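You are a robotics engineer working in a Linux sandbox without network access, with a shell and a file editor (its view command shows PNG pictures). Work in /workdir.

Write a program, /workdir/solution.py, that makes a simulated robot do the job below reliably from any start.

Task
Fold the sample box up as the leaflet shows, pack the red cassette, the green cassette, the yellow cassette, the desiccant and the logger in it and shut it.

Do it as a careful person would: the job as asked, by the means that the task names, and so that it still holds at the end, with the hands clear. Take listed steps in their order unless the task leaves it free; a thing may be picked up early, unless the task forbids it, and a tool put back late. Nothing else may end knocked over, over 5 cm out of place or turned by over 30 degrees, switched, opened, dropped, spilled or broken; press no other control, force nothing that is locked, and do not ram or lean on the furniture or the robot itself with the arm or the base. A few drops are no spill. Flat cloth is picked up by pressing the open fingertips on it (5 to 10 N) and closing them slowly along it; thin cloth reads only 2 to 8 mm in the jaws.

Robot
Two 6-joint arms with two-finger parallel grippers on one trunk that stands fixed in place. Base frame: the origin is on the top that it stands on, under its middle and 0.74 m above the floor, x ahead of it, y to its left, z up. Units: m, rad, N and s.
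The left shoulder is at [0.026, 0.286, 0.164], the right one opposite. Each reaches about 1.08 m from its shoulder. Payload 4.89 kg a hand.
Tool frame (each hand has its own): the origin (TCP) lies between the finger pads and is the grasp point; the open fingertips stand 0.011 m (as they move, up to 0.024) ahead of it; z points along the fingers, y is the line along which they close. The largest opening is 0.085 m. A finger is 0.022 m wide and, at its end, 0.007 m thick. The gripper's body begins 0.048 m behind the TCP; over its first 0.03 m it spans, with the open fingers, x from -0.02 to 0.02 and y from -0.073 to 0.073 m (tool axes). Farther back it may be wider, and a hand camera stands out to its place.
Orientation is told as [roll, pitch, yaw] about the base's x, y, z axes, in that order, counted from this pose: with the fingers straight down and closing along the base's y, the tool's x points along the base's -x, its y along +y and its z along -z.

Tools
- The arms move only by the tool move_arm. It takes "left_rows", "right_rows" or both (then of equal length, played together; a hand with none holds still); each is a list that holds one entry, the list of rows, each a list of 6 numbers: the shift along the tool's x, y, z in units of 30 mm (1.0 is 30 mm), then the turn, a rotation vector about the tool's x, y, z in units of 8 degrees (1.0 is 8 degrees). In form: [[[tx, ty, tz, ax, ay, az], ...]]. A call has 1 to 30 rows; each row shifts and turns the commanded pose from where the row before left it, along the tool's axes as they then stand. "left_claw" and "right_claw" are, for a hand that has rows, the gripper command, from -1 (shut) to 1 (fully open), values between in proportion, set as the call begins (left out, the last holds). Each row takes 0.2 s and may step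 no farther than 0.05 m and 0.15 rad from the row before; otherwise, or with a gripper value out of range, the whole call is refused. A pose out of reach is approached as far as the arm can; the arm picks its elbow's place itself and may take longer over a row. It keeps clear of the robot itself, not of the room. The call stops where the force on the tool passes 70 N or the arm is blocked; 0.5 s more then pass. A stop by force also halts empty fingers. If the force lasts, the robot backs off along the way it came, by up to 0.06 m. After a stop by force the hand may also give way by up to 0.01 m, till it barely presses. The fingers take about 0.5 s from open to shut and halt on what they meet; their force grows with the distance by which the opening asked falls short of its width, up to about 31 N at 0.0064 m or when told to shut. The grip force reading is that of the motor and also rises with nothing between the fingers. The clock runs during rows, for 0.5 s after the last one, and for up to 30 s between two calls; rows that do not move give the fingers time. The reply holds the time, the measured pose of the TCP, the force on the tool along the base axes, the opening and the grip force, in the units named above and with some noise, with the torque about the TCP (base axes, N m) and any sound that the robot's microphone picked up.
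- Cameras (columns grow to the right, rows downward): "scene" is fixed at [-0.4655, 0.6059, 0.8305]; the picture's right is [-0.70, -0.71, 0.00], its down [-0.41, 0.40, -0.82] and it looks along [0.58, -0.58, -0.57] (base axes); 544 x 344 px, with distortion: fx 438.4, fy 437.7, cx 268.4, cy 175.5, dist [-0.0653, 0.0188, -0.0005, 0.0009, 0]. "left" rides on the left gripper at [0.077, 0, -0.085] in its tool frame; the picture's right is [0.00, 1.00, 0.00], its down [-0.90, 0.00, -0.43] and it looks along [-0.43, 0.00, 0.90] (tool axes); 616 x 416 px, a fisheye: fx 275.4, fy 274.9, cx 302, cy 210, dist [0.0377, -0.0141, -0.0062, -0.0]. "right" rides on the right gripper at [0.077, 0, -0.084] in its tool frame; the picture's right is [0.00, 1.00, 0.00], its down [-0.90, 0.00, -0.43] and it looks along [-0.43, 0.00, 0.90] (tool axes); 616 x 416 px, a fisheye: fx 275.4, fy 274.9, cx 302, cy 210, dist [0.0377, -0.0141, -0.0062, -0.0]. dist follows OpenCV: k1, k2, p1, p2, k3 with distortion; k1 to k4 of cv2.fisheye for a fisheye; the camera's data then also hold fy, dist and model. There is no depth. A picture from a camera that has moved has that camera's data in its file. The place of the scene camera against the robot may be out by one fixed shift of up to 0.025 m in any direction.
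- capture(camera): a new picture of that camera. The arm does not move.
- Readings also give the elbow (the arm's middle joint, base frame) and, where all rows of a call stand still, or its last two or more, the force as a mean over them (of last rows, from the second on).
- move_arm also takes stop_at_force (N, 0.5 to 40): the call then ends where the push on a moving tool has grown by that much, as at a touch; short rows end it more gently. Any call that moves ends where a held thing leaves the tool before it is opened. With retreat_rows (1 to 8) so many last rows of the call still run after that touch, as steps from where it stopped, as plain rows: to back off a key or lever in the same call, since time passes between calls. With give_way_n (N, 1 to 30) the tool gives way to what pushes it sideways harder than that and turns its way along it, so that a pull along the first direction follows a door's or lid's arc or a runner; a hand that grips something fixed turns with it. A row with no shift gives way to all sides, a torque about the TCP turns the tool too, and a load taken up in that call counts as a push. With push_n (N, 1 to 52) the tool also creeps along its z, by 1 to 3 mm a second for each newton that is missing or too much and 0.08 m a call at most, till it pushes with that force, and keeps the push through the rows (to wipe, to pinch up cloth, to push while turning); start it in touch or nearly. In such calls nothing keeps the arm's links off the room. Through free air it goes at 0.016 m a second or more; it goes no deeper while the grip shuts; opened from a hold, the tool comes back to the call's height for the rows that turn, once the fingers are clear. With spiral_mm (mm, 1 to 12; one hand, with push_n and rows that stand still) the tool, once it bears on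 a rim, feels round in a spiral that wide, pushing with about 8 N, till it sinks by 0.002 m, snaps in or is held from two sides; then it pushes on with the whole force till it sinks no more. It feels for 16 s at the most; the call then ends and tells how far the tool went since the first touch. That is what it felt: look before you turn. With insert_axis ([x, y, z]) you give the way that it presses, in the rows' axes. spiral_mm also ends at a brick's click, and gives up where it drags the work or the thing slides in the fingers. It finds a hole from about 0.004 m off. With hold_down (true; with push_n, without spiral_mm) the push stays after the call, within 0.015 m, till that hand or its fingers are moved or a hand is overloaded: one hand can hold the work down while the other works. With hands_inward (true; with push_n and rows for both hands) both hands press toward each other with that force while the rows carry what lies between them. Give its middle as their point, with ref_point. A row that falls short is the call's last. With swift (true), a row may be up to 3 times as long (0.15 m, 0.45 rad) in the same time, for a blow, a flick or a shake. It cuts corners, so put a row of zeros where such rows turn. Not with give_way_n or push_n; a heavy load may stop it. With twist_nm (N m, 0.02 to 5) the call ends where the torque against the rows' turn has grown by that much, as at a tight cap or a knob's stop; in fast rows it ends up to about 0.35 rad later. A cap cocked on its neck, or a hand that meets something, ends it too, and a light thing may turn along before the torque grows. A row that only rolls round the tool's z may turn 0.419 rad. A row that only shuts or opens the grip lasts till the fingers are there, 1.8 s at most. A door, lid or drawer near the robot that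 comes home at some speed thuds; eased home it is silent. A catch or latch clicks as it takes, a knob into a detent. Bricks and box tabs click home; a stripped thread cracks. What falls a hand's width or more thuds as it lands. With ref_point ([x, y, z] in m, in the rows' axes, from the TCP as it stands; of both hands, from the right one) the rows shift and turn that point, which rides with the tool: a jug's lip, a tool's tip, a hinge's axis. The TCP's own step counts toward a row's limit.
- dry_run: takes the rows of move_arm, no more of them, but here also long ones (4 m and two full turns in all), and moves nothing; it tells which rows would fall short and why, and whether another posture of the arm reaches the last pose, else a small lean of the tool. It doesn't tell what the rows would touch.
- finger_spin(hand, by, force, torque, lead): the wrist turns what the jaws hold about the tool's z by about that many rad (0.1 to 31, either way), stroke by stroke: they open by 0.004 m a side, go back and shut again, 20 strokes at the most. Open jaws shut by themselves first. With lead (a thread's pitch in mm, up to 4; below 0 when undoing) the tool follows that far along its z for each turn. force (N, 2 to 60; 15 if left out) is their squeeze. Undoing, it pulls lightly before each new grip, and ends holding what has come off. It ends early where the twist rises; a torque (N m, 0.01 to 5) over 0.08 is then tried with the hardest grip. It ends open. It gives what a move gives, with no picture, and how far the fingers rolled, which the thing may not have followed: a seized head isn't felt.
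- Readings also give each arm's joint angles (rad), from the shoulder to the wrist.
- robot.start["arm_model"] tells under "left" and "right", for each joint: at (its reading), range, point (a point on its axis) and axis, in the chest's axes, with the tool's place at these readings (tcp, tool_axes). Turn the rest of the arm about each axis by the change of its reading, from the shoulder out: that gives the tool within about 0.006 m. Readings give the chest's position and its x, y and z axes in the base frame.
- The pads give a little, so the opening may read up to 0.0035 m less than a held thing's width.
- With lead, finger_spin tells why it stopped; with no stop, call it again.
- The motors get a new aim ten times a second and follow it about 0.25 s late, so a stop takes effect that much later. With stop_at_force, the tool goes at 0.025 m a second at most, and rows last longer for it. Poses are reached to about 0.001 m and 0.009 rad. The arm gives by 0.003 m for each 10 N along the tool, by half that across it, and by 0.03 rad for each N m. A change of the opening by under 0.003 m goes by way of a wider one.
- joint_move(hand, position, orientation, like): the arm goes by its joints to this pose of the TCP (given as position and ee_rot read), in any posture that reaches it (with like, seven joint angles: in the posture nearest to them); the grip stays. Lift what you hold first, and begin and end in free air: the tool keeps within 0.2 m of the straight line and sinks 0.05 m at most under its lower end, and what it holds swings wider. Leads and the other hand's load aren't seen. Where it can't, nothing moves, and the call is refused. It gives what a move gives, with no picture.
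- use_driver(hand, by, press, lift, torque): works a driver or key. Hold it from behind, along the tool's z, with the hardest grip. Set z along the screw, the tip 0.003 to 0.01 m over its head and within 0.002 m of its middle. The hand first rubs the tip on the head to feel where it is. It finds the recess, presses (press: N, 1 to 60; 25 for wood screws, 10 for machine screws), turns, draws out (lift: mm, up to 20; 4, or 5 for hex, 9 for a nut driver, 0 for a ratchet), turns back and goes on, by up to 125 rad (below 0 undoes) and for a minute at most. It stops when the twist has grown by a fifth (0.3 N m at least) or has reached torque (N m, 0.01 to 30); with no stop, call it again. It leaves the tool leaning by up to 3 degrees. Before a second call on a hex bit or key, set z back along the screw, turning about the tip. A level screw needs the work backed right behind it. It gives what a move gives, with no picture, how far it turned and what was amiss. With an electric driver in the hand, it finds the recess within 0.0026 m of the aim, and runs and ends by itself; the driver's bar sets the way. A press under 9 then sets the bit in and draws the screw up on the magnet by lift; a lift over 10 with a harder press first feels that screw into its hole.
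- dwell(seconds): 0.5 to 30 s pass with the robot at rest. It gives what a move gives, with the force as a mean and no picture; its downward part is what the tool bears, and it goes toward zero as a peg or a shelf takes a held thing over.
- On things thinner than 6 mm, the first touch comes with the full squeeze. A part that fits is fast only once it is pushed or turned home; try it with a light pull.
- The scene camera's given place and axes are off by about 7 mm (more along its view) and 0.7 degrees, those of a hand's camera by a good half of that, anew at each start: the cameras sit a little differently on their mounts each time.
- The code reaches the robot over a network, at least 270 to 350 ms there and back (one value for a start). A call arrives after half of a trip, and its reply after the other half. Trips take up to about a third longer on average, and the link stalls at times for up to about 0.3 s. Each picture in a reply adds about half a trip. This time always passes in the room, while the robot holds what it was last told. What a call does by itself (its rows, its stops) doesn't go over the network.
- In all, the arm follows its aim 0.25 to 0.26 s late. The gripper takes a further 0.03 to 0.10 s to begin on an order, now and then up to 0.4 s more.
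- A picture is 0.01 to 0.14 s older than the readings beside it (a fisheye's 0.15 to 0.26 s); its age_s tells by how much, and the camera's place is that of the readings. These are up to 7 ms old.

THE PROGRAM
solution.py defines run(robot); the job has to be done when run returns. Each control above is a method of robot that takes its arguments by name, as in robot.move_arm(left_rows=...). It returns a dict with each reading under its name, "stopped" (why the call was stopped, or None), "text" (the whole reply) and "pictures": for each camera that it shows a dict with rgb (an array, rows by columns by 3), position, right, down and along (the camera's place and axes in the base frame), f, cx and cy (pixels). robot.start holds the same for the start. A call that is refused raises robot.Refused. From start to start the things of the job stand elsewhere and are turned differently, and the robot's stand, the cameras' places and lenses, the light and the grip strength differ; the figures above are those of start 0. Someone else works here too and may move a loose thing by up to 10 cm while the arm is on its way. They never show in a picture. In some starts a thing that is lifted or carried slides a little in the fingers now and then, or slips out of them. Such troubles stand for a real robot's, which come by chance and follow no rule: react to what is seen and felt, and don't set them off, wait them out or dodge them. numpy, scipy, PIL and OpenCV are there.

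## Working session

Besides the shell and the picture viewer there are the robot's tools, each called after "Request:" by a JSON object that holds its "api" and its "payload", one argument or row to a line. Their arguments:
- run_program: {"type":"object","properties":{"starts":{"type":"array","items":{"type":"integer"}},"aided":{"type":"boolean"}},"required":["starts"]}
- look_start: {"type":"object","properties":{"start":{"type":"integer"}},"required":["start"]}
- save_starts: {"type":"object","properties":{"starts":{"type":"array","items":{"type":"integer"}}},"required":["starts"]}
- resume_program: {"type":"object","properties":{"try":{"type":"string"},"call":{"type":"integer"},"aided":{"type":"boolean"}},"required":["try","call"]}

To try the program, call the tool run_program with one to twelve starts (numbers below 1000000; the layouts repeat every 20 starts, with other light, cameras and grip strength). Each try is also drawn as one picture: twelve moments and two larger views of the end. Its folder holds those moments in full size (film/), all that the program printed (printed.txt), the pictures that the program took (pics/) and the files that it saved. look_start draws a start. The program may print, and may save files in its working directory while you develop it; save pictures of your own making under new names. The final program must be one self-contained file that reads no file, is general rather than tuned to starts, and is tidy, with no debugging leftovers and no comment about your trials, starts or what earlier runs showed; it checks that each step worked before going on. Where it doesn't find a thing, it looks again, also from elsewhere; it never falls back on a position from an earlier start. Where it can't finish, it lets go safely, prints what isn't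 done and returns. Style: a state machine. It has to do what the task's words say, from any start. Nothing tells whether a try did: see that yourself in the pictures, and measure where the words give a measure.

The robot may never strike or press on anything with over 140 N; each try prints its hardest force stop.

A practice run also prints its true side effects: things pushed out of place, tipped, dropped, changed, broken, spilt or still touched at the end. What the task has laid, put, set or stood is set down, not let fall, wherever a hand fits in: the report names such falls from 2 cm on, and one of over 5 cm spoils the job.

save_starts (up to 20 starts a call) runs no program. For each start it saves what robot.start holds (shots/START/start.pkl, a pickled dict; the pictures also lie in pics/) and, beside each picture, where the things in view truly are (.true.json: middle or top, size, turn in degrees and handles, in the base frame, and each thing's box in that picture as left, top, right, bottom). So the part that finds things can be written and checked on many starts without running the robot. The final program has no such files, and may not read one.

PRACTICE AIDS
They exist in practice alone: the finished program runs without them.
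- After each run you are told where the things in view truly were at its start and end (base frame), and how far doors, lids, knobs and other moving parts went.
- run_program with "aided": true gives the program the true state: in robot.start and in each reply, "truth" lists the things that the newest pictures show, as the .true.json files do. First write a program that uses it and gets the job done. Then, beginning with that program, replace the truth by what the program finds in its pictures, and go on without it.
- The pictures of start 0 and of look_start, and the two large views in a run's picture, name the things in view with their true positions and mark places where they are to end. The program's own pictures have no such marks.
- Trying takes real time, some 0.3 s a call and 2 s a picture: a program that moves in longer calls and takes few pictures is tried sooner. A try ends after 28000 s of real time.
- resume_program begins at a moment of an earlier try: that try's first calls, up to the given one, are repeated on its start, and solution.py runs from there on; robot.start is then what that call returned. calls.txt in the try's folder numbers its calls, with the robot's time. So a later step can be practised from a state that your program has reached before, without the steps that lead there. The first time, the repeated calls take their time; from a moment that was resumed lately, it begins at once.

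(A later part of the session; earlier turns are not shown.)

```bash
cd /workdir; cat src/f_job.py
```

```text
# ---------------------------------------------------------------- the job

OTHER = {'left': 'right', 'right': 'left'}
WORK_X, WORK_Y = 0.325, 0.275      # the box and the hands need the table up to here
CARRY_HEIGHT = 0.15
STIFFNESS = 3500.                  # N/m, of the hand pushing sideways on the card


def pose(x, y, z, *lean):
    return np.array([x, y, z]), attitude(*lean)


def upright(hand, lean_x=0., lean_y=0.):
    """The hand's easiest attitude: its camera on its own side."""
    return attitude(90 * SIDES[hand], lean_x, lean_y)


def leading_corner(axes, out):
    """The point of the shut fingertips (tool axes) that leads when they push against the direction out."""
    ahead, down = axes.T @ -np.asarray(out, float), axes.T @ -UP
    way = np.where(np.abs(ahead) > 0.05, ahead, down)
    return np.clip(way / 0.05, -1, 1) * [0.011, 0.007, 0]


def require(condition, complaint):
    if not condition:
        raise Trouble(complaint)


class Bench:
    """What is known of the box and the things, and the basic moves in the box's frame."""

    def __init__(self, robot):
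        self.arms = Arms(robot)
        self.items = packing_list()
        self.box = self.clutter = None
        self.locked = False      # the tabs are home, so the tray's walls no longer move
        self.working = []        # the hinges that the present step moves

    # ---- the box's frame

    def at(self, hand, point, axes, offset=(0, 0, 0), opening=None, box=None):
        """The pose that puts the fingertips' middle, plus offset (tool axes), on a point of the box's frame."""
        box = box or self.box
        frame = yawed(box['yaw'])
        ahead = tip_ahead(self.arms.opening[hand] if opening is None else opening)
        return [box['x'], box['y'], 0] + frame @ (np.asarray(point, float) - axes @ (offset + ahead * UP)), frame @ axes

    def in_box(self, place):
        return (yawed(-self.box['yaw']) @ np.r_[place[:2] - np.array([self.box['x'], self.box['y']]), 0])[:2]

    def push(self, hand):
        """The force on the hand, in the box's axes."""
        return yawed(-self.box['yaw']) @ self.arms.force(hand)

    def step_by(self, hand, by, **options):
        return self.arms.shift(hand, yawed(self.box['yaw']) @ by, **options)

    def gently(self, hand, poses, step, limit=9.):
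        """Go from pose to pose, feeling after each that nothing is jammed."""
        for goal in poses:
            self.arms.go(hand, goal, step=step, still=1)
            require(np.linalg.norm(self.arms.force(hand)) < limit, 'the card is jammed')

    # ---- looking

    def read_box(self, views, scans=None):
        """Fit the box to the views.  scans gives the expected angles of hinges that have moved."""
        scans = scans or {}
        box = {**self.box, **scans}
        loose = {name: 8. if name in scans else 4. for name in HINGES if (box[name] or name in scans) and not (self.locked and name in TRAY)}
        for shift in (0, 0.03, 0.12):
            if shift:
                box = search_box(views, box, shift, 5 * shift, step=0.01 if shift < 0.1 else 0.02)
            box = fit_box(views, box, POSE_SPREADS)[0]
            for name, expected in list(scans.items()) * min(len(scans), 2):
                box[name] = min(np.arange(0, 121, 5.), key=lambda angle: 2 * abs(angle - expected)
                                + sum(view.mismatch({**box, name: angle}) for view in views))
            box, matched, errors = fit_box(views, box, {**POSE_SPREADS, **loose}, reaches=(9, 6, 4, 3))
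            if matched > 0.55 and max(errors['x'], errors['y']) < 0.002:
                self.box = box
                return True
        return False

    def stand_back(self, side=0.):
        """Both hands go where their cameras overlook the box."""
        arms, y = self.arms, self.box['y']
        goals = {'left': pose(0.27 + side, min(y + 0.1, 0.21), 0.19 + side, 45 + 1000 * side, 10, 10),
                 'right': pose(0.27, max(y - 0.2 + side, -0.26), 0.2 + side, -45 - 1000 * side, 10, -5)}
        crowded = np.linalg.norm((goals['left'][0] - arms.aim['right'][0])[:2]) < 0.14
        for hand in HANDS[::-1] if crowded else HANDS:
            arms.travel({hand: goals[hand]}, self.headroom(), still=1)
        arms.move({hand: [goals[hand]] for hand in HANDS}, still=2, openings={hand: 0.085 for hand in HANDS})

    def rest_right(self):
        goal = pose(0.36, -0.35, 0.38, -90)
        if np.linalg.norm(self.arms.aim['right'][0] - goal[0]) > 0.02:
            self.arms.travel({'right': goal}, 0.38)

    def headroom(self):
        return max(CARRY_HEIGHT, rim_points(self.box)[0][..., 2].max() + 0.05)

    def look(self, scans=None):
        """Find the box with both cameras, from a second place too if need be.  Returns the views."""
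        views = []
        for side in (0., 0.04):
            self.stand_back(side)
            views += [self.arms.view(hand) for hand in HANDS]
            if self.read_box(views, scans):
                return views
        raise Trouble('the box is not to be seen as it should be')

    def glance(self, hand):
        """Check with one camera, from where it is, that the box has stayed; follow it if it has crept."""
        view = self.arms.view(hand)
        loose = {name: 3. for name in HINGES if self.box[name] and not self.locked}
        box, matched, _ = fit_box([view], self.box, {'x': 0.002, 'y': 0.002, 'yaw': 0.01, **loose}, reaches=(9, 6, 4, 3))
        if matched > 0.5:
            self.box = box
        else:
            found = search_box([view], self.box, 0.1, 0.5)
            require(view.mismatch(found) > 0.6 * view.mismatch(self.box), 'the box has moved')

    # ---- moves on the card

    def come_down(self, hand, point, axes, opening=0., offset=(0, 0, 0)):
        """Go above a point and down to it; nothing should be in the way."""
        def over(z):
            return self.at(hand, [*point[:2], z], axes, offset, opening)
        self.arms.travel({hand: over(max(0.075, point[2]))}, self.headroom(), openings={hand: opening}, still=2)
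        self.feel_to(hand, over(point[2]))

    def feel_to(self, hand, goal):
        touched = self.arms.go(hand, goal, touch=7)
        require(not touched or np.linalg.norm(self.arms.pose(hand)[0] - goal[0]) < 0.004, 'something is in the way of the fingers')

    def hold(self, hand, X, Y, axes, depth=0.012):
        """Press the card on the table with shut fingers."""
        self.come_down(hand, [X, Y, 0.014], axes)
        self.arms.go(hand, self.at(hand, [X, Y, 0.005 - depth], axes), step=0.004, still=2)
        require(self.push(hand)[2] > 8, 'the holding hand presses on nothing')

    def lift_off(self, hand):
        self.step_by(hand, [0, 0, 0.02], step=0.01)

    def slide(self, hand, point, axes, goal, step):
        """Take the card that the fingers have at point to goal (x, y, yaw)."""
        start = np.array([self.box[key] for key in POSE_SPREADS])
        boxes = [{**self.box, **dict(zip(POSE_SPREADS, start + (goal - start) * t))} for t in (0.25, 0.5, 0.75, 1)]
        self.arms.go(hand, *[self.at(hand, point, axes, box=box) for box in boxes], step=step, still=1)
        self.box = boxes[-1]

    def bring_to(self, x, y, pinch_y, tolerance=0.006):
        """Carry the box by its left side to a place where both hands reach the next crease."""
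        for _ in range(3):
            if np.hypot(self.box['x'] - x, self.box['y'] - y) < tolerance and abs(self.box['yaw']) < 0.05:
                return
            if y < self.box['y'] - 0.04:
                self.rest_right()
            point = [SIDE_X + polar(0.02, self.box['left side'])[0], pinch_y, 0.028]
            self.come_down('left', point, upright('left'), opening=0.045)
            self.arms.go('left', self.at('left', point, upright('left'), opening=0), opening=0, still=4)
            if 0.001 < self.arms.width('left') < 0.008:
                self.slide('left', point, upright('left'), np.array([x, y, 0]), 0.02)
            self.arms.grip('left', 0.045, still=3)
            self.look()
        require(np.hypot(self.box['x'] - x, self.box['y'] - y) < 2 * tolerance, 'the box does not follow the hand')

    def crease_frame(self, hand, crease, out, axes):
        """A function for poses of the leading fingertip corner: so far out from a crease, so high."""
        crease, out = np.array([*crease, 0.]), np.array([*out, 0.])

        def place(distance, height, axes=axes):
            return self.at(hand, crease + out * distance + height * UP, axes, leading_corner(axes, out), opening=0)
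        return place

    def lift_edge(self, hand, crease, out, length, axes, force, top, height=0.):
        """Push on the far end of a panel that lies flat and take it up by friction, to the angle top.

        Returns a function for the poses on that arc.
        """
        arms, place = self.arms, self.crease_frame(hand, crease, out, axes)
        level = height or -0.002      # a cut edge is thin, so the fingertips go along the table

        def on_arc(angle, gap=0.):
            return place(*polar(reach + gap, angle) + polar(height, angle + 90))

        for _ in range(6):
            start = np.array(crease) + np.array(out) * (length + 0.007)
            self.come_down(hand, [*start, height + 0.007], axes, offset=leading_corner(axes, [*out, 0]))
            arms.go(hand, place(length + 0.007, level), step=0.002, still=3)
            if not height and self.push(hand)[2] < 2.5:
                level -= 0.0015
            reach = length - force / STIFFNESS
            for _ in range(4):
                arms.go(hand, place(reach, level), step=0.003, still=2)
                felt = self.push(hand)[:2] @ out
                if felt > force - 2:
                    break
                reach -= (force - felt) / STIFFNESS
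            require(felt > force / 2, 'the fingers do not meet the edge')
            arms.go(hand, *map(on_arc, range(0, top + 1, 5)), step=0.01, still=3)
            if self.push(hand)[:2] @ out > force / 5:
                return on_arc
        raise Trouble('the edge slips off the fingers')

    def fold_panel(self, hand, name, crease, over, axes, second_axes=None, rest=0.):
        """Start a panel by its edge, get under it and fold it past its place, to over, since it springs back."""
        arms, (_, hinge, out, outline) = self.arms, PANELS[name]
        length = max(np.subtract(outline, hinge) @ out)
        radius = length - 0.011
        place = self.crease_frame(hand, crease, out, axes)
        if self.box[name] < 17:
            self.lift_edge(hand, crease, out, length, axes, 15, 40)
        else:
            arms.travel({hand: place(length + 0.008, 0.075)}, self.headroom(), openings={hand: 0})
        axes = axes if second_axes is None else second_axes

        def behind(angle):
            return place(*(polar(radius, angle) + polar(CARD / 2, angle - 90) + [0, CARD / 2]), axes)

        arms.go(hand, place(length + 0.008, 0.028), place(length + 0.008, 0.015, axes), place(length + 0.008, 0.0025, axes), step=0.015, still=1)
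        arms.go(hand, place(length - 0.003, 0.0025, axes), *map(behind, np.linspace(25, over, int((over - 25) / 10) + 2)), step=0.01, still=2)
        if rest:
            arms.wait(rest)
        arms.go(hand, *map(behind, np.linspace(over, 100, 4)), place(0.015, radius + 0.005, axes), place(0.02, 0.09, axes), step=0.015)

    def fold_ear(self, hand, side, end):
        axes = upright(hand)

        def place(angle, behind=0.011, height=0.018):
            out, across = polar(0.042, angle), polar(behind, angle)
            return [side * (SIDE_X - out[1] + across[0]), end * (EAR_Y + out[0] + across[1]), height]

        def sweep(*angles):
            return [self.at(hand, place(angle), axes) for angle in np.linspace(*angles)]

        self.come_down(hand, place(0, 0.035), axes)
        self.arms.go(hand, *sweep(0, 170, 15), step=0.012, still=5)
        self.arms.go(hand, *sweep(170, 80, 5), self.at(hand, place(80, 0.015, 0.09), axes), step=0.02)

    # ---- picking and placing, all by the left hand

    def others(self, item):
        return [other for other in self.items if other is not item and other.place is not None]

    @staticmethod
    def holding(item, place, azimuth, lean, level=0., width=None):
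        """The pose that has the item at place between the pads, the hand leaning about their closing line."""
        axes = yawed(np.radians(azimuth)) @ attitude(0, lean)
        height = level + max(item.height - 0.017, 0.004 + 0.011 * abs(np.sin(np.radians(lean)))) + 0.006
        return np.r_[place, height] - axes[:, 2] * (tip_ahead(width or item.width) - 0.006), axes

    @staticmethod
    def above(goal, height=CARRY_HEIGHT):
        return np.r_[goal[0][:2], height], goal[1]

    def grasps(self, item, place, leans=(0, -6, 6, -11, 11, -16, 16, -22, 22, -28, 28), turned=None):
        """Ways to have the item at place, as (azimuth, lean, width), the least crowded first."""
        ways = [(azimuth, item.width) for azimuth in range(0, 271, 15)]
        if item.oblong and turned is None:
            ways = [(np.degrees(item.yaw) % 90 + 90 * k, 0.056 if (k + np.degrees(item.yaw) // 90) % 2 else item.width) for k in range(-1, 4)]
        elif turned:
            ways = [(azimuth, turned) for azimuth, _ in ways]
        rated = []
        for azimuth, width in ways:
            for lean in leans:
                position, axes = self.holding(item, place, azimuth, lean, width=width)
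                wrist = (position - Arms.WRIST_BACK * axes[:, 2])[:2] - self.arms.bases['left']
                if np.linalg.norm(wrist) < Arms.BASE_ROOM - 0.004 or not -25 < azimuth < 290:
                    continue
                outline = np.vstack([position + hand_outline(width + 0.016) @ axes.T, self.arms.wrist_outline('left', position, axes)])
                crowding = self.clutter.crowding(outline, self.others(item))
                awkward = (lean / 20) ** 2 + 0.3 * ((azimuth - 100) / 100) ** 2 + 2 * (width > item.width)
                rated.append((crowding * 1e6 + awkward, azimuth, lean, width))
        return [entry[1:] for entry in sorted(rated)]

    def gate(self, goal):
        """A pose above goal but back from the wall and the leaflet, where the hand is free to turn."""
        position, axes = self.above(goal)
        free = np.array([min(position[0], self.clutter.wall - 0.12), max(position[1], 0.02) if position[0] > 0.28 else position[1], position[2]])
        return free, axes

    def go_over(self, goal, opening=None, carrying=False):
        arms = self.arms
        here = arms.aim['left']
        leaving = [self.above(here, max(here[0][2], CARRY_HEIGHT))]
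        if here[0][2] < 0.2:
            leaving.append(self.gate(here))
        arms.go('left', *leaving, carrying=carrying)
        arms.go('left', *arms.route('left', self.gate(goal), CARRY_HEIGHT), self.above(goal), opening=opening, still=1, carrying=carrying)

    def reachable(self, item, place, ways):
        for azimuth, lean, width in ways[:40]:
            goal = self.holding(item, place, azimuth, lean, width=width)
            if self.arms.can_reach('left', *self.arms.route('left', self.gate(goal), CARRY_HEIGHT)[-2:], self.above(goal), goal):
                return azimuth, lean, width
        return None

    def level_of(self, item):
        return CARD if self.box and np.abs(self.in_box(item.place)).max() < SIDE_X else 0.

    def seek(self, item):
        """Look for an item all over the table."""
        wall = self.clutter.wall
        last = np.clip(item.place, [0.2, 0.], [wall - 0.13, 0.25])
        self.go_over(pose(*last, CARRY_HEIGHT, 90), opening=0.085)
        views = []
        for goal in [pose(*last, 0.22, 90), pose(*last, 0.22, 180)] + self.survey_poses(wall):
            self.arms.travel({'left': goal}, 0.22, still=1)
            views.append(self.arms.view('left'))
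            if len(views) > 1 and item.find(views, agreeing=2):
                return
        raise Trouble(f'the {item.name} is not to be seen')

    @staticmethod
    def survey_poses(wall):
        return [pose(wall - 0.13, 0., 0.32, 150), pose(wall - 0.085, 0.12, 0.24, 180, -5),
                pose(wall - 0.13, 0.34, 0.22, 170), pose(wall - 0.14, 0.12, 0.24, 60)]

    def pick(self, item):
        """Take an item up; returns the hand's lean and the width held."""
        arms = self.arms
        for _ in range(7):
            planned = item.place
            ways = sorted(self.grasps(item, planned), key=lambda new: sum(abs(new[0] - old[0]) < 20 and abs(new[1] - old[1]) < 7 for old in item.tried))
            way = self.reachable(item, planned, ways)
            require(way, f'the {item.name} is out of reach')
            item.tried.append(way)
            azimuth, lean, width = way
            self.go_over(self.holding(item, planned, azimuth, lean, width=width), opening=min(width + 0.03, 0.085))
            yaw = item.yaw
            if not item.find([arms.view('left')], self.level_of(item), near=planned):
                item.tried.clear()
                self.seek(item)
                continue
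            twist = np.degrees(wrap(2 * (item.yaw - yaw)) / 2) * item.oblong
            if np.linalg.norm(item.place - planned) > 0.008 or abs(twist) > 10:
                item.tried.pop()
                continue
            goal = self.holding(item, item.place, azimuth + twist, lean, self.level_of(item), width)
            arms.go('left', self.above(goal, goal[0][2] + 0.09), opening=width + 0.016, still=1)
            arms.go('left', goal, touch=4)
            if arms.pose('left')[0][2] < goal[0][2] + 0.007:
                arms.grip('left', 0)
                if abs(arms.width('left') - width) < 0.007:
                    item.tried.clear()
                    return lean, width
                arms.grip('left', width + 0.016)
        raise Trouble(f'the {item.name} cannot be grasped')

    def carry(self, item, goal):
        """Take the held item to above goal."""
        try:
            self.go_over(goal, carrying=True)
            require(self.arms.width('left') > 0.02, 'the fingers are empty')
        finally:
            item.place = self.arms.tip('left')[:2]

    def set_down(self, item, goal, width):
        """Lower the held item till it stands, and let go.  If something is in its way, keep it and return False."""
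        arms = self.arms
        arms.go('left', self.above(goal), self.above(goal, goal[0][2] + 0.065), carrying=True)
        item.place = goal[0][:2] + goal[1][:2, 2] * (tip_ahead(width) - 0.006)
        item.yaw = np.arctan2(goal[1][1, 1], goal[1][0, 1]) + np.pi / 2 * (width == item.width)
        arms.go('left', self.above(goal, goal[0][2] - 0.0015), touch=3, carrying=True)
        stands = arms.pose('left')[0][2] < goal[0][2] + 0.014
        if stands:
            arms.grip('left', width + 0.009)
        arms.go('left', self.above(goal), carrying=not stands)
        return stands

    def park(self, item, lean, width):
        """Set the held item down on free table, outside the space that the box needs."""
        clutter = self.clutter
        places = clutter.places[::2, ::2][clutter.known[::2, ::2]]
        places = places[((places[:, 0] > WORK_X + 0.012) | (places[:, 1] > WORK_Y + 0.012)) & (places[:, 0] < clutter.wall - 0.075)
                        & (places[:, 1] > 0) & (places[:, 1] < 0.44) & (np.linalg.norm(places - self.arms.bases['left'], axis=1) > 0.285)]
        posts = clutter.obstacles(self.others(item), 0.012)
        room = (np.linalg.norm(places[:, None] - posts[:, :2], axis=2) - posts[:, 2] - 0.2 * posts[:, 3]).min(1)
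        rating = np.minimum(room, 0.055) - 0.03 * np.linalg.norm(places - [0.33, 0.3], axis=1)
        for place in places[np.argsort(-rating)[:60:6]]:
            way = self.reachable(item, place, self.grasps(item, place, [lean], width)[:6])
            if way:
                goal = self.holding(item, place, way[0], lean, width=width)
                self.carry(item, goal)
                if self.set_down(item, goal, width):
                    return
        raise Trouble('there is no free place on the table')
```

```bash
cd /workdir; cat src/g_states.py
```

```text
FRONT = ['front wall', 'wall top', 'inner wall']
BLANK_STATION = np.array([0.1, -0.162, 0.])


def springback(name):
    """The angle that a panel comes to rest at after it was folded, and the least that will do."""
    rests = {'side': (74, 55), 'ear': (88, 55), 'front wall': (42, 22), 'wall top': (25, -10), 'inner wall': (2, -10),
             'wing': (88, 72), 'flap': (57, 40)}
    return next(angles for kind, angles in rests.items() if name.endswith(kind))


class Job(Bench):
    """The state machine.  Each state returns the name of the next; a state that meets Trouble is run again."""

    TRIES, MOST_STATES = 5, 70

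    def run(self):
        state, failures, shaken = 'survey', {}, False
        for _ in range(self.MOST_STATES):
            try:
                if shaken and self.clutter:
                    self.look({name: self.box[name] for name in self.working})
                shaken = False
                state = getattr(self, state)()
            except (Trouble, self.arms.robot.Refused) as trouble:
                shaken = True
                failures[state] = failures.get(state, 0) + 1
                print(f'{state}: {trouble}')
                self.let_go()
            if state is None:
                print('The box is folded, packed and shut.')
                return
            if failures.get(state, 0) >= self.TRIES:
                break
        print(f'Not done: {state.replace("_", " ")} and what follows it.')

    def let_go(self):
        """Put down what is held, loosen the fingers and draw both hands up."""
        arms = self.arms
        for hand in HANDS:
            try:
                if arms.opening[hand] == 0 and arms.width(hand) > 0.025:
                    arms.shift(hand, -UP * max(arms.tip(hand)[2] - 0.004, 0), touch=3)
                if 0.001 < arms.width(hand) < 0.08:
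                    arms.grip(hand, min(max(arms.width(hand) + 0.02, 0.05), 0.085))
                arms.shift(hand, UP * max(0.2 - arms.pose(hand)[0][2], 0.01), step=0.015, still=2)
            except Trouble as trouble:
                print(f'drawing the {hand} hand up: {trouble}')

    def still_to_fold(self, *names):
        """Note the hinges that a step works on; returns those of them that are not folded far enough yet."""
        self.working = list(names)
        return [name for name in names if self.box[name] < springback(name)[1]]

    def check_folds(self):
        self.look({name: springback(name)[0] for name in self.working})
        lacking = self.still_to_fold(*self.working)
        require(not lacking, f'not folded far enough: {", ".join(lacking)}')

    # ---- getting ready

    def survey(self):
        """Find the blank and calibrate both cameras on it, then map the table."""
        arms = self.arms

        def views(hand, poses, height=0.19):
            taken = []
            for goal in poses:
                arms.travel({hand: goal}, height, still=1)
                taken.append(arms.view(hand))
            return taken

        arms.travel({'left': pose(0.3, 0.15, 0.3, 180), 'right': pose(0.28, -0.13, 0.3, -180)}, 0.38, openings={hand: 0.085 for hand in HANDS})
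        right = views('right', [pose(0.2, -0.13, 0.19, -180, 15), pose(0.16, -0.1, 0.19, -90), pose(0.2, -0.15, 0.19, -20)])
        self.rest_right()
        left = views('left', [pose(0.2, -0.13, 0.19, 180, 15), pose(0.16, -0.16, 0.19, 90), pose(0.2, -0.1, 0.19, 20)])
        box = search_box(left + right, flat_box(0.15, -0.12), 0.22, np.pi)
        box, matched, _ = fit_box(left + right, box, POSE_SPREADS, arms.mounts)
        require(matched > 0.7, 'the blank is not found')
        self.box = box
        left += views('left', [pose(0.24, 0.08, 0.22, 90), pose(0.33, -0.03, 0.24, 160), pose(0.36, 0.18, 0.22, 120), pose(0.37, 0.32, 0.24, 140)])
        wall = find_wall(left)
        left += views('left', self.survey_poses(wall), 0.22)
        for item in self.items:
            require(item.find(left + right, agreeing=2), f'the {item.name} is not found')
        self.clutter = Clutter(left, wall, self.items)
        return 'clear_the_way'

    def clear_the_way(self):
        for item in self.items:
            if item.place[0] < WORK_X and item.place[1] < WORK_Y:
                self.park(item, *self.pick(item))
        self.go_over(pose(0.27, 0.1, CARRY_HEIGHT, 90), opening=0.085)
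        return 'square_the_blank'

    def squared(self):
        return np.all(np.abs([self.box[key] for key in POSE_SPREADS] - BLANK_STATION) < [0.022, 0.02, 0.17])

    def square_the_blank(self):
        """Slide the blank under the open fingertips to where both hands reach its left side."""
        goal, axes = BLANK_STATION, upright('left')
        self.look()
        for _ in range(7):
            if self.squared():
                return 'fold_left_side'
            here = np.array([self.box[key] for key in POSE_SPREADS])
            aim = here + (goal - here) * [1.1, 1.1, 1.25]
            ends = [self.box, {**self.box, **dict(zip(POSE_SPREADS, aim))}]
            points = [(X, Y) for X in np.linspace(-0.06, 0.06, 7) for Y in (-0.06, -0.03, 0, 0.03, 0.06, 0.11)]
            point = min(points, key=lambda p: max(np.linalg.norm(self.at('left', [*p, 0], axes, box=box)[0][:2] - [0.17, -0.1]) for box in ends))
            self.come_down('left', [*point, 0.012], axes, opening=0.085)
            self.arms.go('left', self.at('left', [*point, -0.003], axes), step=0.005, still=2)
            if abs(aim[2] - here[2]) > 0.15:
                self.slide('left', [*point, -0.003], axes, (here + aim) / 2 + [0, 0.04, 0], 0.012)
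            self.slide('left', [*point, -0.003], axes, aim, 0.012)
            self.lift_off('left')
            self.box = search_box([self.arms.view('left')], {**self.box, **dict(zip(POSE_SPREADS, goal))}, 0.02, 0.2, 0.01)
            self.look()
        raise Trouble('the blank does not slide into place')

    # ---- the leaflet's steps

    def fold_left_side(self):
        if self.still_to_fold('left side'):
            if not self.squared():
                return 'square_the_blank'
            self.hold('right', -0.035, 0.045, upright('right', -6))
            self.glance('left')
            self.fold_panel('left', 'left side', (SIDE_X, 0.055), 134, attitude(180, 0, 10), upright('left', 0, 10), rest=5)
            self.lift_off('right')
            self.check_folds()
        return 'fold_right_side'

    def fold_right_side(self):
        if self.still_to_fold('right side'):
            self.bring_to(0.16, -0.18, 0.05, 0.012)
            axes = attitude(-180, 0, -4)
            self.arms.travel({'right': self.at('right', [-0.14, 0.05, 0.12], axes)})
            self.hold('left', 0.03, 0.06, upright('left', 8, 14))
            self.glance('right')
            self.fold_panel('right', 'right side', (-SIDE_X, 0.055), 134, axes, rest=5)
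            self.lift_off('left')
            self.check_folds()
        return 'fold_back_ears'

    def fold_ears(self, hand, end, sign, hold_y, depth):
        ears = self.still_to_fold(f'left {end} ear', f'right {end} ear')
        if ears:
            self.bring_to(0.165, -0.02, 0.05)
            self.hold(OTHER[hand], 0, hold_y, upright(OTHER[hand], 0, 14 * SIDES[OTHER[hand]]), depth)
            self.glance(hand)
            for name in ears:
                self.fold_ear(hand, SIDES[name.split()[0]], sign)
            self.lift_off(OTHER[hand])
            self.check_folds()

    def fold_back_ears(self):
        self.fold_ears('right', 'back', -1, 0.05, 0.008)
        return 'fold_front_ears'

    def fold_front_ears(self):
        self.fold_ears('left', 'front', 1, -0.045, 0.012)
        return 'raise_front_wall'

    def raise_front_wall(self):
        """The long panel's edge bends the wall top first; a finger under that then takes the whole wall up."""
        arms, axes = self.arms, attitude(0, 5)
        if self.still_to_fold(*FRONT):
            self.bring_to(0.165, -0.02, -0.03, 0.009)
            self.hold('right', 0, -0.045, upright('right', 0, -14))
            self.glance('left')
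            place = self.crease_frame('left', (0, END_Y), (0, 1), upright('left', 5))
            if self.box['front wall'] + self.box['wall top'] < 15:
                self.lift_edge('left', (0, END_Y), (0, 1), FRONT_LENGTH, upright('left', 5), 9, 30)
                arms.go('left', place(0.078, 0.049), place(0.069, 0.045), step=0.008, still=2)
                arms.go('left', place(0.1, 0.04), place(0.115, 0.035), step=0.015)
            else:
                arms.travel({'left': place(0.115, 0.05)}, openings={'left': 0})
            arc = [(0.095, 15), (0.089, 30), (0.086, 45), (0.085, 60), (0.085, 75), (0.085, 90), (0.085, 105), (0.085, 112)]
            arms.go('left', place(0.115, 0.02, axes), place(0.115, 0.001, axes), step=0.015, still=1)
            arms.go('left', place(0.102, 0.001, axes), *[place(*polar(*point) + [0, CARD / 2], axes) for point in arc], step=0.01, still=2)
            arms.go('left', place(0, 0.09, axes), place(0.05, 0.085, axes), place(0.08, 0.07, axes), place(0.1, 0.07, axes), step=0.02)
            self.lift_off('right')
            self.check_folds()
        return 'roll_front_wall'

    def rolled(self):
        return self.box['front wall'] > 75 and self.box['wall top'] + self.box['inner wall'] > 140

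    def roll_front_wall(self):
        """Roll the front wall over the ears and pinch it flat."""
        arms = self.arms

        def finger(point, across, opening, lean=0.):
            """Puts the place that lies so far inward across the fingertips on a point (out from the crease, up)."""
            return self.at('left', [0, END_Y + point[0], point[1]], attitude(0, 0, lean), (0, across, 0), opening)

        if self.rolled():
            return 'press_tabs'
        hooked = self.box['wall top'] + self.box['inner wall'] > 62
        self.bring_to(*((0.175, -0.065) if hooked else (0.165, -0.02)), -0.03, 0.015)
        arms.clicks = 0
        # Pressing on the back ears draws the sides upright and holds the box.
        self.come_down('right', [0, -EAR_Y, 0.062], upright('right'), opening=0.085)
        arms.go('right', self.at('right', [0, -EAR_Y, 0.032], upright('right')), step=0.004, still=2)
        require(self.push('right')[2] > 2.5, 'the fingers miss the back ears')
        self.box.update({name: 90. for name in TRAY if name not in FRONT})
        self.working = FRONT + ['left side', 'right side']
        self.glance('left')
        if not hooked:
            start = self.box['front wall'] - 12
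            self.come_down('left', [0, END_Y + 0.157, polar(0.085, start)[1]], attitude(0), opening=0.05)
            sweep = [polar(0.085, angle) + [0, CARD / 2] for angle in np.linspace(start, 90, 5)]
            sweep += [polar(0.037, angle) + [-0.003, WALL] for angle in (110, 130, 150, 170)]
            arms.go('left', *[finger(point, 0.032, 0.05) for point in sweep], step=0.01)
            arms.go('left', finger(polar(0.032, 190) + [-0.0075, WALL], 0.025, 0.05), step=0.005, still=2)
        else:
            # The wall is hooked over already: the outer finger stands it up while the inner one reaches over it.
            self.come_down('left', [0, END_Y + 0.062, 0.022], attitude(0, 0, 25), 0.085, (0, -0.0425, 0))
            arms.go('left', finger((0.03, 0.025), -0.0425, 0.085, 25), finger((0.003, 0.04), -0.0425, 0.085, 25), step=0.008, still=1)
            for opening in (0.073, 0.061, 0.05):
                arms.go('left', finger((0.003, 0.04), -opening / 2, opening, 25), opening=opening, step=0.005)
        for radius, angle, opening in ((0.034, 205, 0.045), (0.036, 220, 0.041), (0.038, 235, 0.034), (0.04, 250, 0.026), (0.041, 260, 0.018)):
            arms.go('left', finger(polar(radius, angle) + [-0.0075, WALL], opening / 2, opening), opening=opening, step=0.005, still=2)
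        self.pinch_roll(finger)
        self.box.update({'front wall': 90., 'wall top': 77., 'inner wall': 102.})
        return 'press_tabs'

    def pinch_roll(self, finger):
        """Squeeze the inner wall home low down, then stroke it down so that its tabs catch in their slots."""
        arms = self.arms
        arms.go('left', finger((-0.014, 0.015), 0, 0.032), opening=0.032, still=2)
        arms.go('left', finger((-0.014, 0.007), 0, 0.032), step=0.005, still=2)
        for _ in range(5):
            arms.go('left', finger((-0.008, 0.006), 0, 0.01), opening=0, step=0.003, still=4)
            arms.go('left', finger((-0.003, 0.007), 0, 0.01), opening=0, step=0.003, still=4)
            if arms.width('left') < 0.012:
                break
        require(0.006 < arms.width('left') < 0.012, 'the inner wall has not come down')
        arms.grip('left', 0.0135)
        arms.go('left', finger((-0.003, 0.018), 0, 0.01), step=0.004)
        arms.grip('left', 0.0072)
        arms.go('left', finger((-0.003, 0.006), 0, 0.01), step=0.003, touch=38)
        arms.grip('left', 0.0135)
        arms.grip('left', 0.04, still=2)
        self.step_by('left', [0, 0, 0.08])

    def press_tabs(self):
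        arms, axes = self.arms, attitude(0, 5)
        if not self.rolled():
            return 'roll_front_wall'
        for X, Y, z in ((0, 0.079, 0.046), (0.03, 0.077, 0.043), (-0.03, 0.077, 0.043), (0, 0.08, 0.041)):
            self.come_down('left', [X, Y, 0.062], axes)
            arms.go('left', self.at('left', [X, Y, z], axes), step=0.003, still=3)
            self.step_by('left', [0, 0, 0.04])
            if arms.clicks >= 2:
                break
        self.lift_off('right')
        require(arms.clicks >= 2, 'the tabs have not clicked home')
        self.box.update({name: 90. for name in TRAY})
        self.locked, self.working = True, []
        self.look()
        return 'crease_back_wall'

    def crease_back_wall(self):
        """With the lid held flat, swing the tray up against the back wall, and lay it down again."""
        arms, axes, length = self.arms, upright('left', 12), 2 * END_Y + CARD / 2
        self.bring_to(0.168, 0.1, -0.03)
        self.hold('right', 0.03, -0.24, upright('right', 4, -4))
        self.glance('left')
        on_arc = self.lift_edge('left', (0.03, -END_Y), (0, 1), length, axes, 10, 40, height=0.02)
        arms.go('left', *map(on_arc, np.linspace(45, 93, 10)), step=0.012, still=4)
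        arms.go('left', *map(on_arc, range(90, 29, -5)), on_arc(26, 0.025), step=0.012)

        def on_wall_top(angle, gap=0.):
            Y, z = polar(0.17, angle) + polar(WALL + gap, angle + 90) + [-END_Y, CARD / 2]
            return self.at('left', [0.03, Y, z], axes)

        arms.go('left', on_arc(42, 0.08), on_wall_top(45, 0.01), still=1)
        view = arms.view('left')
        standing = min(range(0, 50, 5), key=lambda tilt: view.mismatch({**self.box, 'tilt': tilt, 'back wall': tilt}))
        arms.go('left', *map(on_wall_top, range(40, -1, -10)), step=0.015, still=3)
        arms.go('left', *map(on_wall_top, (10, 20, 35)), step=0.015)
        self.lift_off('right')
        self.look({'back wall': 1})
        require(standing >= 10, 'the crease of the back wall has not given')
        return 'fold_left_wing'

    def fold_left_wing(self):
        if self.still_to_fold('left wing'):
            self.bring_to(0.138, 0.11, -0.03)
            self.hold('right', -0.05, -0.232, upright('right', -10))
            self.glance('left')
            self.fold_panel('left', 'left wing', (WING_X, -0.228), 167, attitude(180, 0, 10), upright('left', 0, 10), rest=5)
            self.lift_off('right')
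            self.check_folds()
        return 'fold_right_wing'

    def fold_right_wing(self):
        if self.still_to_fold('right wing'):
            self.bring_to(0.138, 0.11, -0.03, 0.009)
            axes = attitude(-180, 0, -4)
            self.arms.travel({'right': self.at('right', [-0.14, -0.232, 0.12], axes)})
            self.hold('left', 0.035, -0.228, upright('left', 8, 14))
            self.glance('right')
            self.fold_panel('right', 'right wing', (-WING_X, -0.232), 167, axes, rest=5)
            self.lift_off('left')
            self.check_folds()
        return 'fold_flap'

    def fold_flap(self):
        """The flap is creased only partly: its spring against the front wall is what keeps the lid down."""
        if self.still_to_fold('flap'):
            self.bring_to(0.175, 0.1, -0.03)
            self.hold('left', 0, -0.165, upright('left', 4, 10))
            self.glance('right')
            self.fold_panel('right', 'flap', (0.03, FLAP_Y), 118, upright('right', 15))
            self.lift_off('left')
            self.check_folds()
        return 'pack'

    # ---- packing

    def slot_pose(self, item, lean):
        slot = self.at('left', [*item.slot, 0], attitude(0))[0][:2]
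        return self.holding(item, slot, np.degrees(self.box['yaw']), lean, CARD)

    def lies_well(self, item):
        """Whether the item is in the box, clear of where the wings and the flap go."""
        X, Y = self.in_box(item.place)
        reach = np.abs(item.shape @ yawed(item.yaw - self.box['yaw']).T).max(0)[:2] if item.oblong else [item.width / 2] * 2
        return abs(X) + reach[0] < 0.074 and -0.082 < Y - reach[1] and Y + reach[1] < 0.056

    def pack(self):
        """Pack the next item.  One that can only be had askew is first set down where it can be taken squarely."""
        self.working = []
        item = next((item for item in self.items if not item.packed), None)
        if item is None:
            return 'check_packing'
        self.bring_to(0.175, 0.1, -0.03, 0.025)
        self.rest_right()
        for _ in range(3):
            lean, width = self.pick(item)
            if abs(lean) <= 12 and width == item.width:
                self.carry(item, self.slot_pose(item, lean))
                if self.read_box([self.arms.view('left')]) and self.set_down(item, self.slot_pose(item, lean), width):
                    item.packed = True
                    return 'pack'
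            self.park(item, lean, width)
        raise Trouble(f'the {item.name} does not go into the box')

    def check_packing(self):
        views = []
        for goal in (self.at('left', [-0.03, -0.01, 0.16], attitude(0)), self.at('left', [0, -0.04, 0.16], upright('left'))):
            self.arms.travel({'left': goal}, openings={'left': 0.085}, still=2)
            views.append(self.arms.view('left'))
        require(self.read_box(views), 'the box is not to be seen')
        for item in self.items:
            if not item.find(views, CARD, near=self.slot_pose(item, 0)[0][:2]):
                self.seek(item)
            item.packed = self.lies_well(item)
        return 'shut' if all(item.packed for item in self.items) else 'pack'

    # ---- shutting

    def shut(self):
        self.working = ['back wall', 'lid', 'flap']
        if self.box['lid'] > 84 and self.box['back wall'] > 80:
            return 'stand_clear'
        self.look()
        self.bring_to(0.175, 0.105, -0.03, 0.012)
        self.pinch_front()
        if self.box['back wall'] < 20:
            self.start_lid()
        self.raise_lid()
        self.tuck_flap()
        self.box.update({'back wall': 89., 'lid': 91., 'flap': 88.})
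        self.arms.wait(5)
        self.look({'lid': 90, 'back wall': 89})
        require(self.box['lid'] > 84 and self.box['back wall'] > 80, 'the lid has not stayed shut')
        return 'stand_clear'

    def stand_clear(self):
        self.arms.move({hand: [self.above(self.arms.aim[hand], 0.3)] for hand in HANDS})
        return None

    def pinch_front(self):
        arms, axes = self.arms, attitude(0, 30)
        arms.travel({'left': self.at('left', [0.075, EAR_Y, 0.085], axes, opening=0)}, openings={'left': 0.04})
        self.feel_to('left', self.at('left', [0.045, EAR_Y, 0.03], axes, opening=0))
        arms.grip('left', 0)
        require(0.006 < arms.width('left') < 0.014, 'the front wall is not in the fingers')
        self.glance('right')

    def start_lid(self):
        """Lift the lid by a fingertip on its flap, so that it stays up far enough to get under."""
        axes, length = upright('right', 15), -END_Y - FLAP_Y + CARD / 2 - 0.001
        place = self.crease_frame('right', (0.035, -END_Y), (0, -1), axes)

        def on_flap(angle, gap=0.):
            return place(*(polar(length + gap, angle) + polar(0.018, angle + 90) + [0, CARD / 2]))

        self.arms.travel({'right': on_flap(2, 0.045)}, openings={'right': 0})
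        self.arms.go('right', on_flap(2), step=0.008, still=1)
        self.gently('right', map(on_flap, range(10, 89, 13)), 0.012)
        self.arms.go('right', *map(on_flap, range(78, 29, -8)), on_flap(26, 0.04), step=0.012, still=2)
        self.box['back wall'] = 29.

    def raise_lid(self):
        """Push the back wall up by way of the lid, and the lid on over the box."""
        arms = self.arms
        place = self.crease_frame('right', (0.02, -END_Y), (0, -1), upright('right', 12))

        def under(angle, gap=0.):
            return place(*(polar(-END_Y - FLAP_Y, angle) + [gap, -0.022]))

        def behind(angle):
            part = min(angle / 60, 1)
            axes = upright('right', 12 - 12 * part, -15 * part)
            Y, z = polar(0.14 - 0.03 * part, 90 - angle) + polar(CARD / 2, 180 - angle) + [-END_Y, WALL]
            return self.at('right', [0, Y, z], axes, leading_corner(axes, [0, -1, 0]))

        out, up = polar(WALL, self.box['back wall']) + polar(LID_LENGTH, self.box['back wall'] + self.box['lid'])
        first = np.clip(np.degrees(np.arctan2(up, out)) - 14, 15, 70)
        if arms.opening['right']:
            arms.travel({'right': under(first, 0.04)}, self.headroom(), openings={'right': 0})
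        arms.go('right', under(first, 0.04), under(first, 0.002))
        arms.go('right', *map(under, np.linspace(first, 85, 8)[1:]), step=0.015)
        self.gently('right', map(behind, (5, 15, 25, 35)), 0.01)
        arms.grip('left', 0.04)
        arms.shift('left', -0.06 * arms.aim['left'][1][:, 2])
        arms.go('left', self.at('left', [0.07, 0.14, 0.15], upright('left', 18, 10), opening=0), opening=0)
        self.gently('right', map(behind, (45, 55, 60, 65)), 0.01)
        self.box.update({'back wall': 90., 'lid': 62.})
        view = arms.view('left')
        box, matched, _ = fit_box([view], self.box, {'x': 0.003, 'y': 0.008, 'yaw': 0.02, 'lid': 4., 'flap': 6.})
        require(matched > 0.5 and box['lid'] > 45, 'the lid has not come over')
        self.box = box

    def tuck_flap(self):
        """The left fingertip bends the flap in and takes it down behind the front wall; the right one backs the box."""
        arms, X = self.arms, 0.025
        axes, back = upright('left', 18, 10), upright('right', 0, -15)

        def on_flap(lid, flap, along=0.018):
            Y, z = [-END_Y, WALL] + polar(LID_LENGTH, lid) + polar(along, lid - flap) + polar(CARD / 2, lid - flap + 90)
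            return self.at('left', [X, Y, z], axes, leading_corner(axes, [0, 1, 0]) * [1, 0, 0])

        def behind(Y, z):
            return self.at('right', [X, Y, z], back, leading_corner(back, [0, -1, 0]) * [1, 0, 0])

        arms.go('left', on_flap(28, 30, 0.025))
        self.gently('left', [on_flap(28, 66)], 0.004)
        self.step_by('right', [0, -0.015, 0.015], step=0.005)
        arms.go('right', behind(-0.11, 0.1), behind(-0.11, 0.04))
        self.gently('right', [behind(-END_Y - 0.001, 0.04)], 0.004)
        self.gently('left', [on_flap(*angles) for angles in ((28, 80), (26, 92), (22, 104), (18, 106), (14, 106), (11, 104), (9, 102), (7.5, 100))], 0.004, 12)
        self.step_by('left', [0, 0.012, 0.001], step=0.002, still=2)
        self.step_by('left', [0, 0.012, 0.01], step=0.005)
        arms.go('left', self.at('left', [X, 0.11, 0.11], axes), self.at('left', [X, 0.06, 0.11], axes), step=0.02)
        arms.go('left', self.at('left', [X, 0.06, 0.054], axes), touch=8, step=0.004)
        arms.wait(2)
        self.step_by('right', [0, -0.02, 0], step=0.005)
        self.step_by('left', [0, 0, 0.03], step=0.004)


def run(robot):
    Job(robot).run()
```

```bash
cd /workdir; cat src/d_items.py src/a_geom.py; cat dev/vt.py dev/ed.py
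```

```text
# ---------------------------------------------------------------- the things on the table

def disc(radius, height):
    return np.array([[*polar(radius, angle), height] for angle in range(0, 360, 15)])


def block(length, width, height):
    return np.array([[x * length / 2, y * width / 2, z] for x in (-1, 1) for y in (-1, 1) for z in (0, height)])


class Item:
    """A thing to pack: the hue and shape of its coloured part, its size, and its place in the box."""

    def __init__(self, name, hue, shape, width, height, slot, oblong=False):
        self.name, self.hue, self.shape, self.width, self.height = name, hue, shape, width, height
        self.slot, self.oblong = slot, oblong
        self.place, self.yaw, self.packed = None, 0., False
        self.tried = []      # the grasps that have failed where it now stands

    def patches(self, view):
        """The pixels of each patch of this thing's colour, with its holes filled."""
        hue, saturation, _ = cv2.split(cv2.cvtColor(cv2.GaussianBlur(view.rgb, (0, 0), 0.6), cv2.COLOR_RGB2HSV))
        middle, spread, vivid = self.hue
        mask = (np.abs((hue - middle + 180) % 360 - 180) < spread) & (saturation > vivid) & (view.light > 0.13)
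        outlines, nesting = cv2.findContours(mask.astype(np.uint8), cv2.RETR_CCOMP, cv2.CHAIN_APPROX_SIMPLE)
        for k, outline in enumerate(outlines):
            if nesting[0, k, 3] < 0 and 50 < cv2.contourArea(cv2.convexHull(outline)) < 30000:
                yield np.argwhere(cv2.fillConvexPoly(np.zeros(mask.shape, np.uint8), cv2.convexHull(outline), 1))[:, ::-1]

    def overlap(self, view, blob, place, yaw, level):
        """Shift the shape till its picture is centred on the blob; returns how well they cover each other, and where."""
        middle = level + self.shape[:, 2].mean()
        target = view.on_level(blob.mean(0), middle)
        corner = blob.min(0) - 20
        seen = np.zeros(np.ptp(blob, axis=0)[::-1] + 41, bool)
        seen[tuple((blob - corner).T[::-1])] = True
        for _ in range(2):
            hull = cv2.convexHull(view.project(self.shape @ yawed(yaw).T + [*place, level]).astype(np.float32))[:, 0]
            moments = cv2.moments(hull)
            centre = np.array([moments['m10'], moments['m01']]) / max(moments['m00'], 1e-6)
            place = place + (target - view.on_level(centre, middle))[:2]
        drawn = cv2.fillConvexPoly(np.zeros(seen.shape, np.uint8), np.round((hull - corner) * 16).astype(np.int32), 1, shift=4) > 0
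        common = np.count_nonzero(drawn & seen)
        return common / (len(blob) + max(moments['m00'], common) - common), place, yaw

    def sightings(self, view, level=0.):
        """(fit, place, yaw) for each patch of the picture that looks like this thing."""
        found = []
        for blob in self.patches(view):
            place = view.on_level(blob.mean(0), level + self.shape[:, 2].mean())[:2]
            if not (0 < place[0] < 0.8 and -0.45 < place[1] < 0.5):
                continue
            fit = self.overlap(view, blob, place, 0., level)
            if self.oblong and fit[0] > 0.3:
                for steps in (np.arange(0, 180, 10), np.arange(-6, 7, 1.5)):
                    fit = max((self.overlap(view, blob, fit[1], fit[2] + np.radians(s), level) for s in steps), key=lambda f: f[0])
            if fit[0] > 0.7:
                found.append(fit)
        return found

    def find(self, views, level=0., near=None, agreeing=1):
        """Set place and yaw to what the views agree on; tells whether the thing was seen."""
        found = [fit for view in views for fit in self.sightings(view, level)
                 if near is None or np.linalg.norm(fit[1] - near) < 0.03]
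        if not found:
            return False
        weights, places = np.array([fit[0] for fit in found]) ** 6, np.array([fit[1] for fit in found])
        together = np.linalg.norm(places[:, None] - places, axis=2) < 0.012
        weights = weights * together[np.argmax(together @ weights)]
        if np.count_nonzero(weights) < agreeing:
            return False
        self.place, self.yaw = weights @ places / weights.sum(), found[np.argmax(weights)][2]
        return True


def packing_list():
    cassette = disc(0.0175, 0.027)
    return [
        Item('red cassette', (358, 16, 0.25), cassette, 0.041, 0.032, (-0.045, -0.033)),
        Item('green cassette', (140, 30, 0.2), cassette, 0.041, 0.032, (0., -0.052)),
        Item('yellow cassette', (53, 10, 0.25), cassette, 0.041, 0.032, (0.045, -0.033)),
        Item('desiccant', (26, 13, 0.3), disc(0.012, 0.03), 0.03, 0.03, (-0.04, 0.03)),
        Item('logger', (220, 14, 0.3), block(0.056, 0.034, 0.02), 0.034, 0.02, (0.025, 0.027), oblong=True),
    ]


def contrast(view):
    """How sharply each pixel stands out from its neighbours."""
    shade = np.log(cv2.GaussianBlur(view.rgb, (0, 0), 0.7) + 10)
    return np.abs(shade - cv2.GaussianBlur(shade, (0, 0), 2.5)).max(-1)


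def unhidden(views):
    """The pixels that the hand's own dark fingers cover in none of these views."""
    own = np.max([view.light for view in views], axis=0) < 0.35
    return cv2.dilate(own.astype(np.uint8), np.ones((25, 25), np.uint8)) == 0


def find_wall(views):
    """x of the table's far edge, which is the longest line across it."""
    grid = np.moveaxis(np.mgrid[0.45:0.9:0.002, -0.1:0.45:0.005, 0:1:2][..., 0], 0, -1)
    clear = unhidden(views)
    total, count = 0, 0
    for view in views:
        pixels = view.project(grid)
        seen = view.sample(clear, pixels)
        total, count = total + seen * np.minimum(view.sample(contrast(view), pixels, True), 0.1), count + seen
    line = np.median(total / np.maximum(count, 1), axis=1)
    return grid[np.argmax(ndimage.uniform_filter1d(line, 5)), 0, 0]


class Clutter:
    """The heights of what stands on the table: where in space all views agree on an edge."""

    CELL, CORNER = 0.005, np.array([0.2, -0.35])

    def __init__(self, views, wall, items):
        self.wall = wall
        grid = np.moveaxis(np.mgrid[self.CORNER[0]:wall:self.CELL, self.CORNER[1]:0.55:self.CELL, 0:0.28:self.CELL], 0, -1)
        clear = unhidden(views).astype(np.float32)
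        seen, agreed = np.zeros((2, *grid.shape[:3]), np.uint8)
        for view in views:
            away = cv2.distanceTransform((contrast(view) < 0.045).astype(np.uint8), cv2.DIST_L2, 3)
            for k, points in enumerate(grid):
                pixels = view.project(points)
                visible = view.sample(clear, pixels) > 0
                seen[k] += visible
                agreed[k] += visible & (view.sample(away, pixels) <= 0.002 * view.picture['f'] / np.linalg.norm(points - view.position, axis=-1))
        solid = (seen >= 3) & (agreed >= seen - seen // 7)
        groups = ndimage.label(ndimage.binary_dilation(solid))[0]
        solid &= np.isin(groups, groups[..., :20][solid[..., :20]])
        self.places = grid[:, :, 0, :2].copy()
        self.heights = (solid * (grid[..., 2] + self.CELL)).max(-1)
        self.known = seen[..., 4] >= 3
        for item in items:
            own = np.linalg.norm(self.places - item.place, axis=-1) < item.width / 2 + (0.025 if item.oblong else 0.012)
            self.heights[own & (self.heights < 0.07)] = 0

    def obstacles(self, others, lowest=0.02):
        """Upright posts as rows of x, y, radius, height: the clutter's cells and the other items."""
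        standing = self.heights > lowest
        cells = np.column_stack([self.places[standing], np.zeros(standing.sum()), self.heights[standing]])
        things = [[*item.place, 0.033 if item.oblong else item.width / 2, item.height] for item in others]
        return np.vstack([cells, np.reshape(things, (-1, 4))])

    def crowding(self, points, others):
        """How badly these points of the hand intrude on the wall and on what stands around."""
        posts = self.obstacles(others)
        posts = posts[np.linalg.norm(posts[:, :2] - points[:, :2].mean(0), axis=1) < 0.16]
        across = np.linalg.norm(points[:, None, :2] - posts[:, :2], axis=2) - posts[:, 2]
        gap = np.maximum(across, points[:, None, 2] - posts[:, 3]).min(axis=1, initial=1.)
        return np.mean(np.maximum(0.015 - gap, 0) ** 2) + 30 * np.mean(np.maximum(points[:, 0] - self.wall + 0.008, 0) ** 2)


def hand_outline(opening):
    """Points on the outside of the hand, in the tool's axes from the TCP."""
    half, knuckle = opening / 2, 0.051 + 0.26 * opening
    sections = [(tip_ahead(opening), 0.011, half + 0.007), (0., 0.011, half + 0.008), (-0.018, 0.014, half + 0.018),
                (-0.028, 0.018, half + 0.029), (-0.05, 0.018, knuckle), (-0.075, 0.02, knuckle)]
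    points = [[i * x, j * y, z] for z, x, y in sections for i in (-1, 0, 1) for j in (-1, -0.6, 0.6, 1)]
    points += [[*polar(0.048, angle), z] for angle in range(0, 360, 30) for z in (-0.085, -0.14)]
    return np.array(points + [[x, y, -0.08] for x in (0.06, 0.08, 0.1) for y in (-0.02, 0, 0.02)])


"""Fold a mailer box from its flat blank, pack five things in it and shut it.

The job is a state machine (class Job).  Each state acts, looks at what it did and names the next state.
The box is found by fitting the outline of a hinged model to the hand cameras' pictures.
Box frame: origin in the middle of the floor, Y toward the front wall, X toward the left side, z up.
Lengths are in m; angles are in degrees unless they are a yaw, which is in rad.
"""
import re

import cv2
import numpy as np
from scipy import ndimage
from scipy.spatial.transform import Rotation

HANDS = ('left', 'right')
UP = np.array([0., 0., 1.])


# ---------------------------------------------------------------- geometry

def turn(vector):
    return Rotation.from_rotvec(np.asarray(vector, float)).as_matrix()


def yawed(yaw):
    c, s = np.cos(yaw), np.sin(yaw)
    return np.array([[c, -s, 0], [s, c, 0], [0, 0, 1.]])


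def wrap(yaw):
    return (yaw + np.pi) % (2 * np.pi) - np.pi


def polar(radius, angle):
    return radius * np.array([np.cos(np.radians(angle)), np.sin(np.radians(angle))])


def tool_axes(roll_pitch_yaw):
    return Rotation.from_euler('xyz', roll_pitch_yaw).as_matrix() @ np.diag([-1., 1., -1.])


def attitude(azimuth, lean_x=0., lean_y=0.):
    """Fingers down, the camera on the side of azimuth, the hand's body leaning toward +x and +y."""
    return turn(np.radians([-lean_y, lean_x, 0])) @ tool_axes([0, 0, np.radians(azimuth) - np.pi])


def tip_ahead(opening):
    """How far the fingertips stand ahead of the TCP; they swing on parallel links."""
    across = 0.037 - (0.085 - np.clip(opening, 0, 0.085)) / 2
    return 0.011 + np.sqrt(0.05745 ** 2 - across ** 2) - 0.04395


import sys,pickle,glob,time
sys.path.insert(0,'/workdir/dev')
exec(''.join(open(f).read() for f in sorted(glob.glob('/workdir/src/[a-d]_*.py'))))
np.set_printoptions(precision=4,suppress=True,linewidth=170)
TN={'left lid wing':'left wing','right lid wing':'right wing','lid flap':'flap'}
def tbox(truth,base=None):
    T={t['name'].replace('sample box ',''):t for t in truth}
    b=dict(base or flat_box())
    if 'sample box' in T:
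        t=T['sample box']; b.update(x=t['centre'][0],y=t['centre'][1],yaw=wrap(np.radians(t['yaw']+180)),tilt=t['tilt'])
    for n,t in T.items():
        if 'now' in t: b[TN.get(n,n)]=t['now']
    return b
def loadv(f,mounts=None):
    r=pickle.load(open(f,'rb')); h,p=next(iter(r['pictures'].items()))
    return View(h,p,mounts[h] if mounts else np.zeros(6)),r.get('truth')
def draw(v,box,k=2,reach=4):
    im=cv2.resize(np.ascontiguousarray(v.picture['rgb'][...,::-1]),None,fx=k,fy=k,interpolation=cv2.INTER_CUBIC)
    P=v.project(rim_points(box)[0])
    for p in P[1]: cv2.circle(im,tuple(np.round(((p+.5)*k-.5)*16).astype(int)),8,(255,0,0),-1,shift=4)
    f,i,n,pl,tot=v.edges(box,reach)
    for p,nn,l in zip(P[f,i],n,pl):
        e=l-p@nn; q=p+nn*e
        cv2.circle(im,tuple(np.round(((q+.5)*k-.5)*16).astype(int)),20,(0,255,0) if abs(e)<1.5 else (0,0,255),-1,shift=4)
    return im
def tile(ims,n,f='/workdir/v/a.png'):
    ims=list(ims)
    while len(ims)%n: ims.append(ims[0]*0)
    cv2.imwrite(f,np.vstack([np.hstack(ims[i:i+n]) for i in range(0,len(ims),n)]))
POSE={'x':.02,'y':.02,'yaw':.2}
def cap(run,n):
    c=pickle.load(open(glob.glob(f'/workdir/runs/{run}*/caps/{n}.pkl')[0],'rb')); return View(c['hand'],c['pic'],c['mounts'][c['hand']]),c
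def sub(f,a,b,n=1):
    f='/workdir/'+f; s=open(f).read(); assert s.count(a)>=1,(f,a); open(f,'w').write(s.replace(a,b) if n==0 else s.replace(a,b,n))
```

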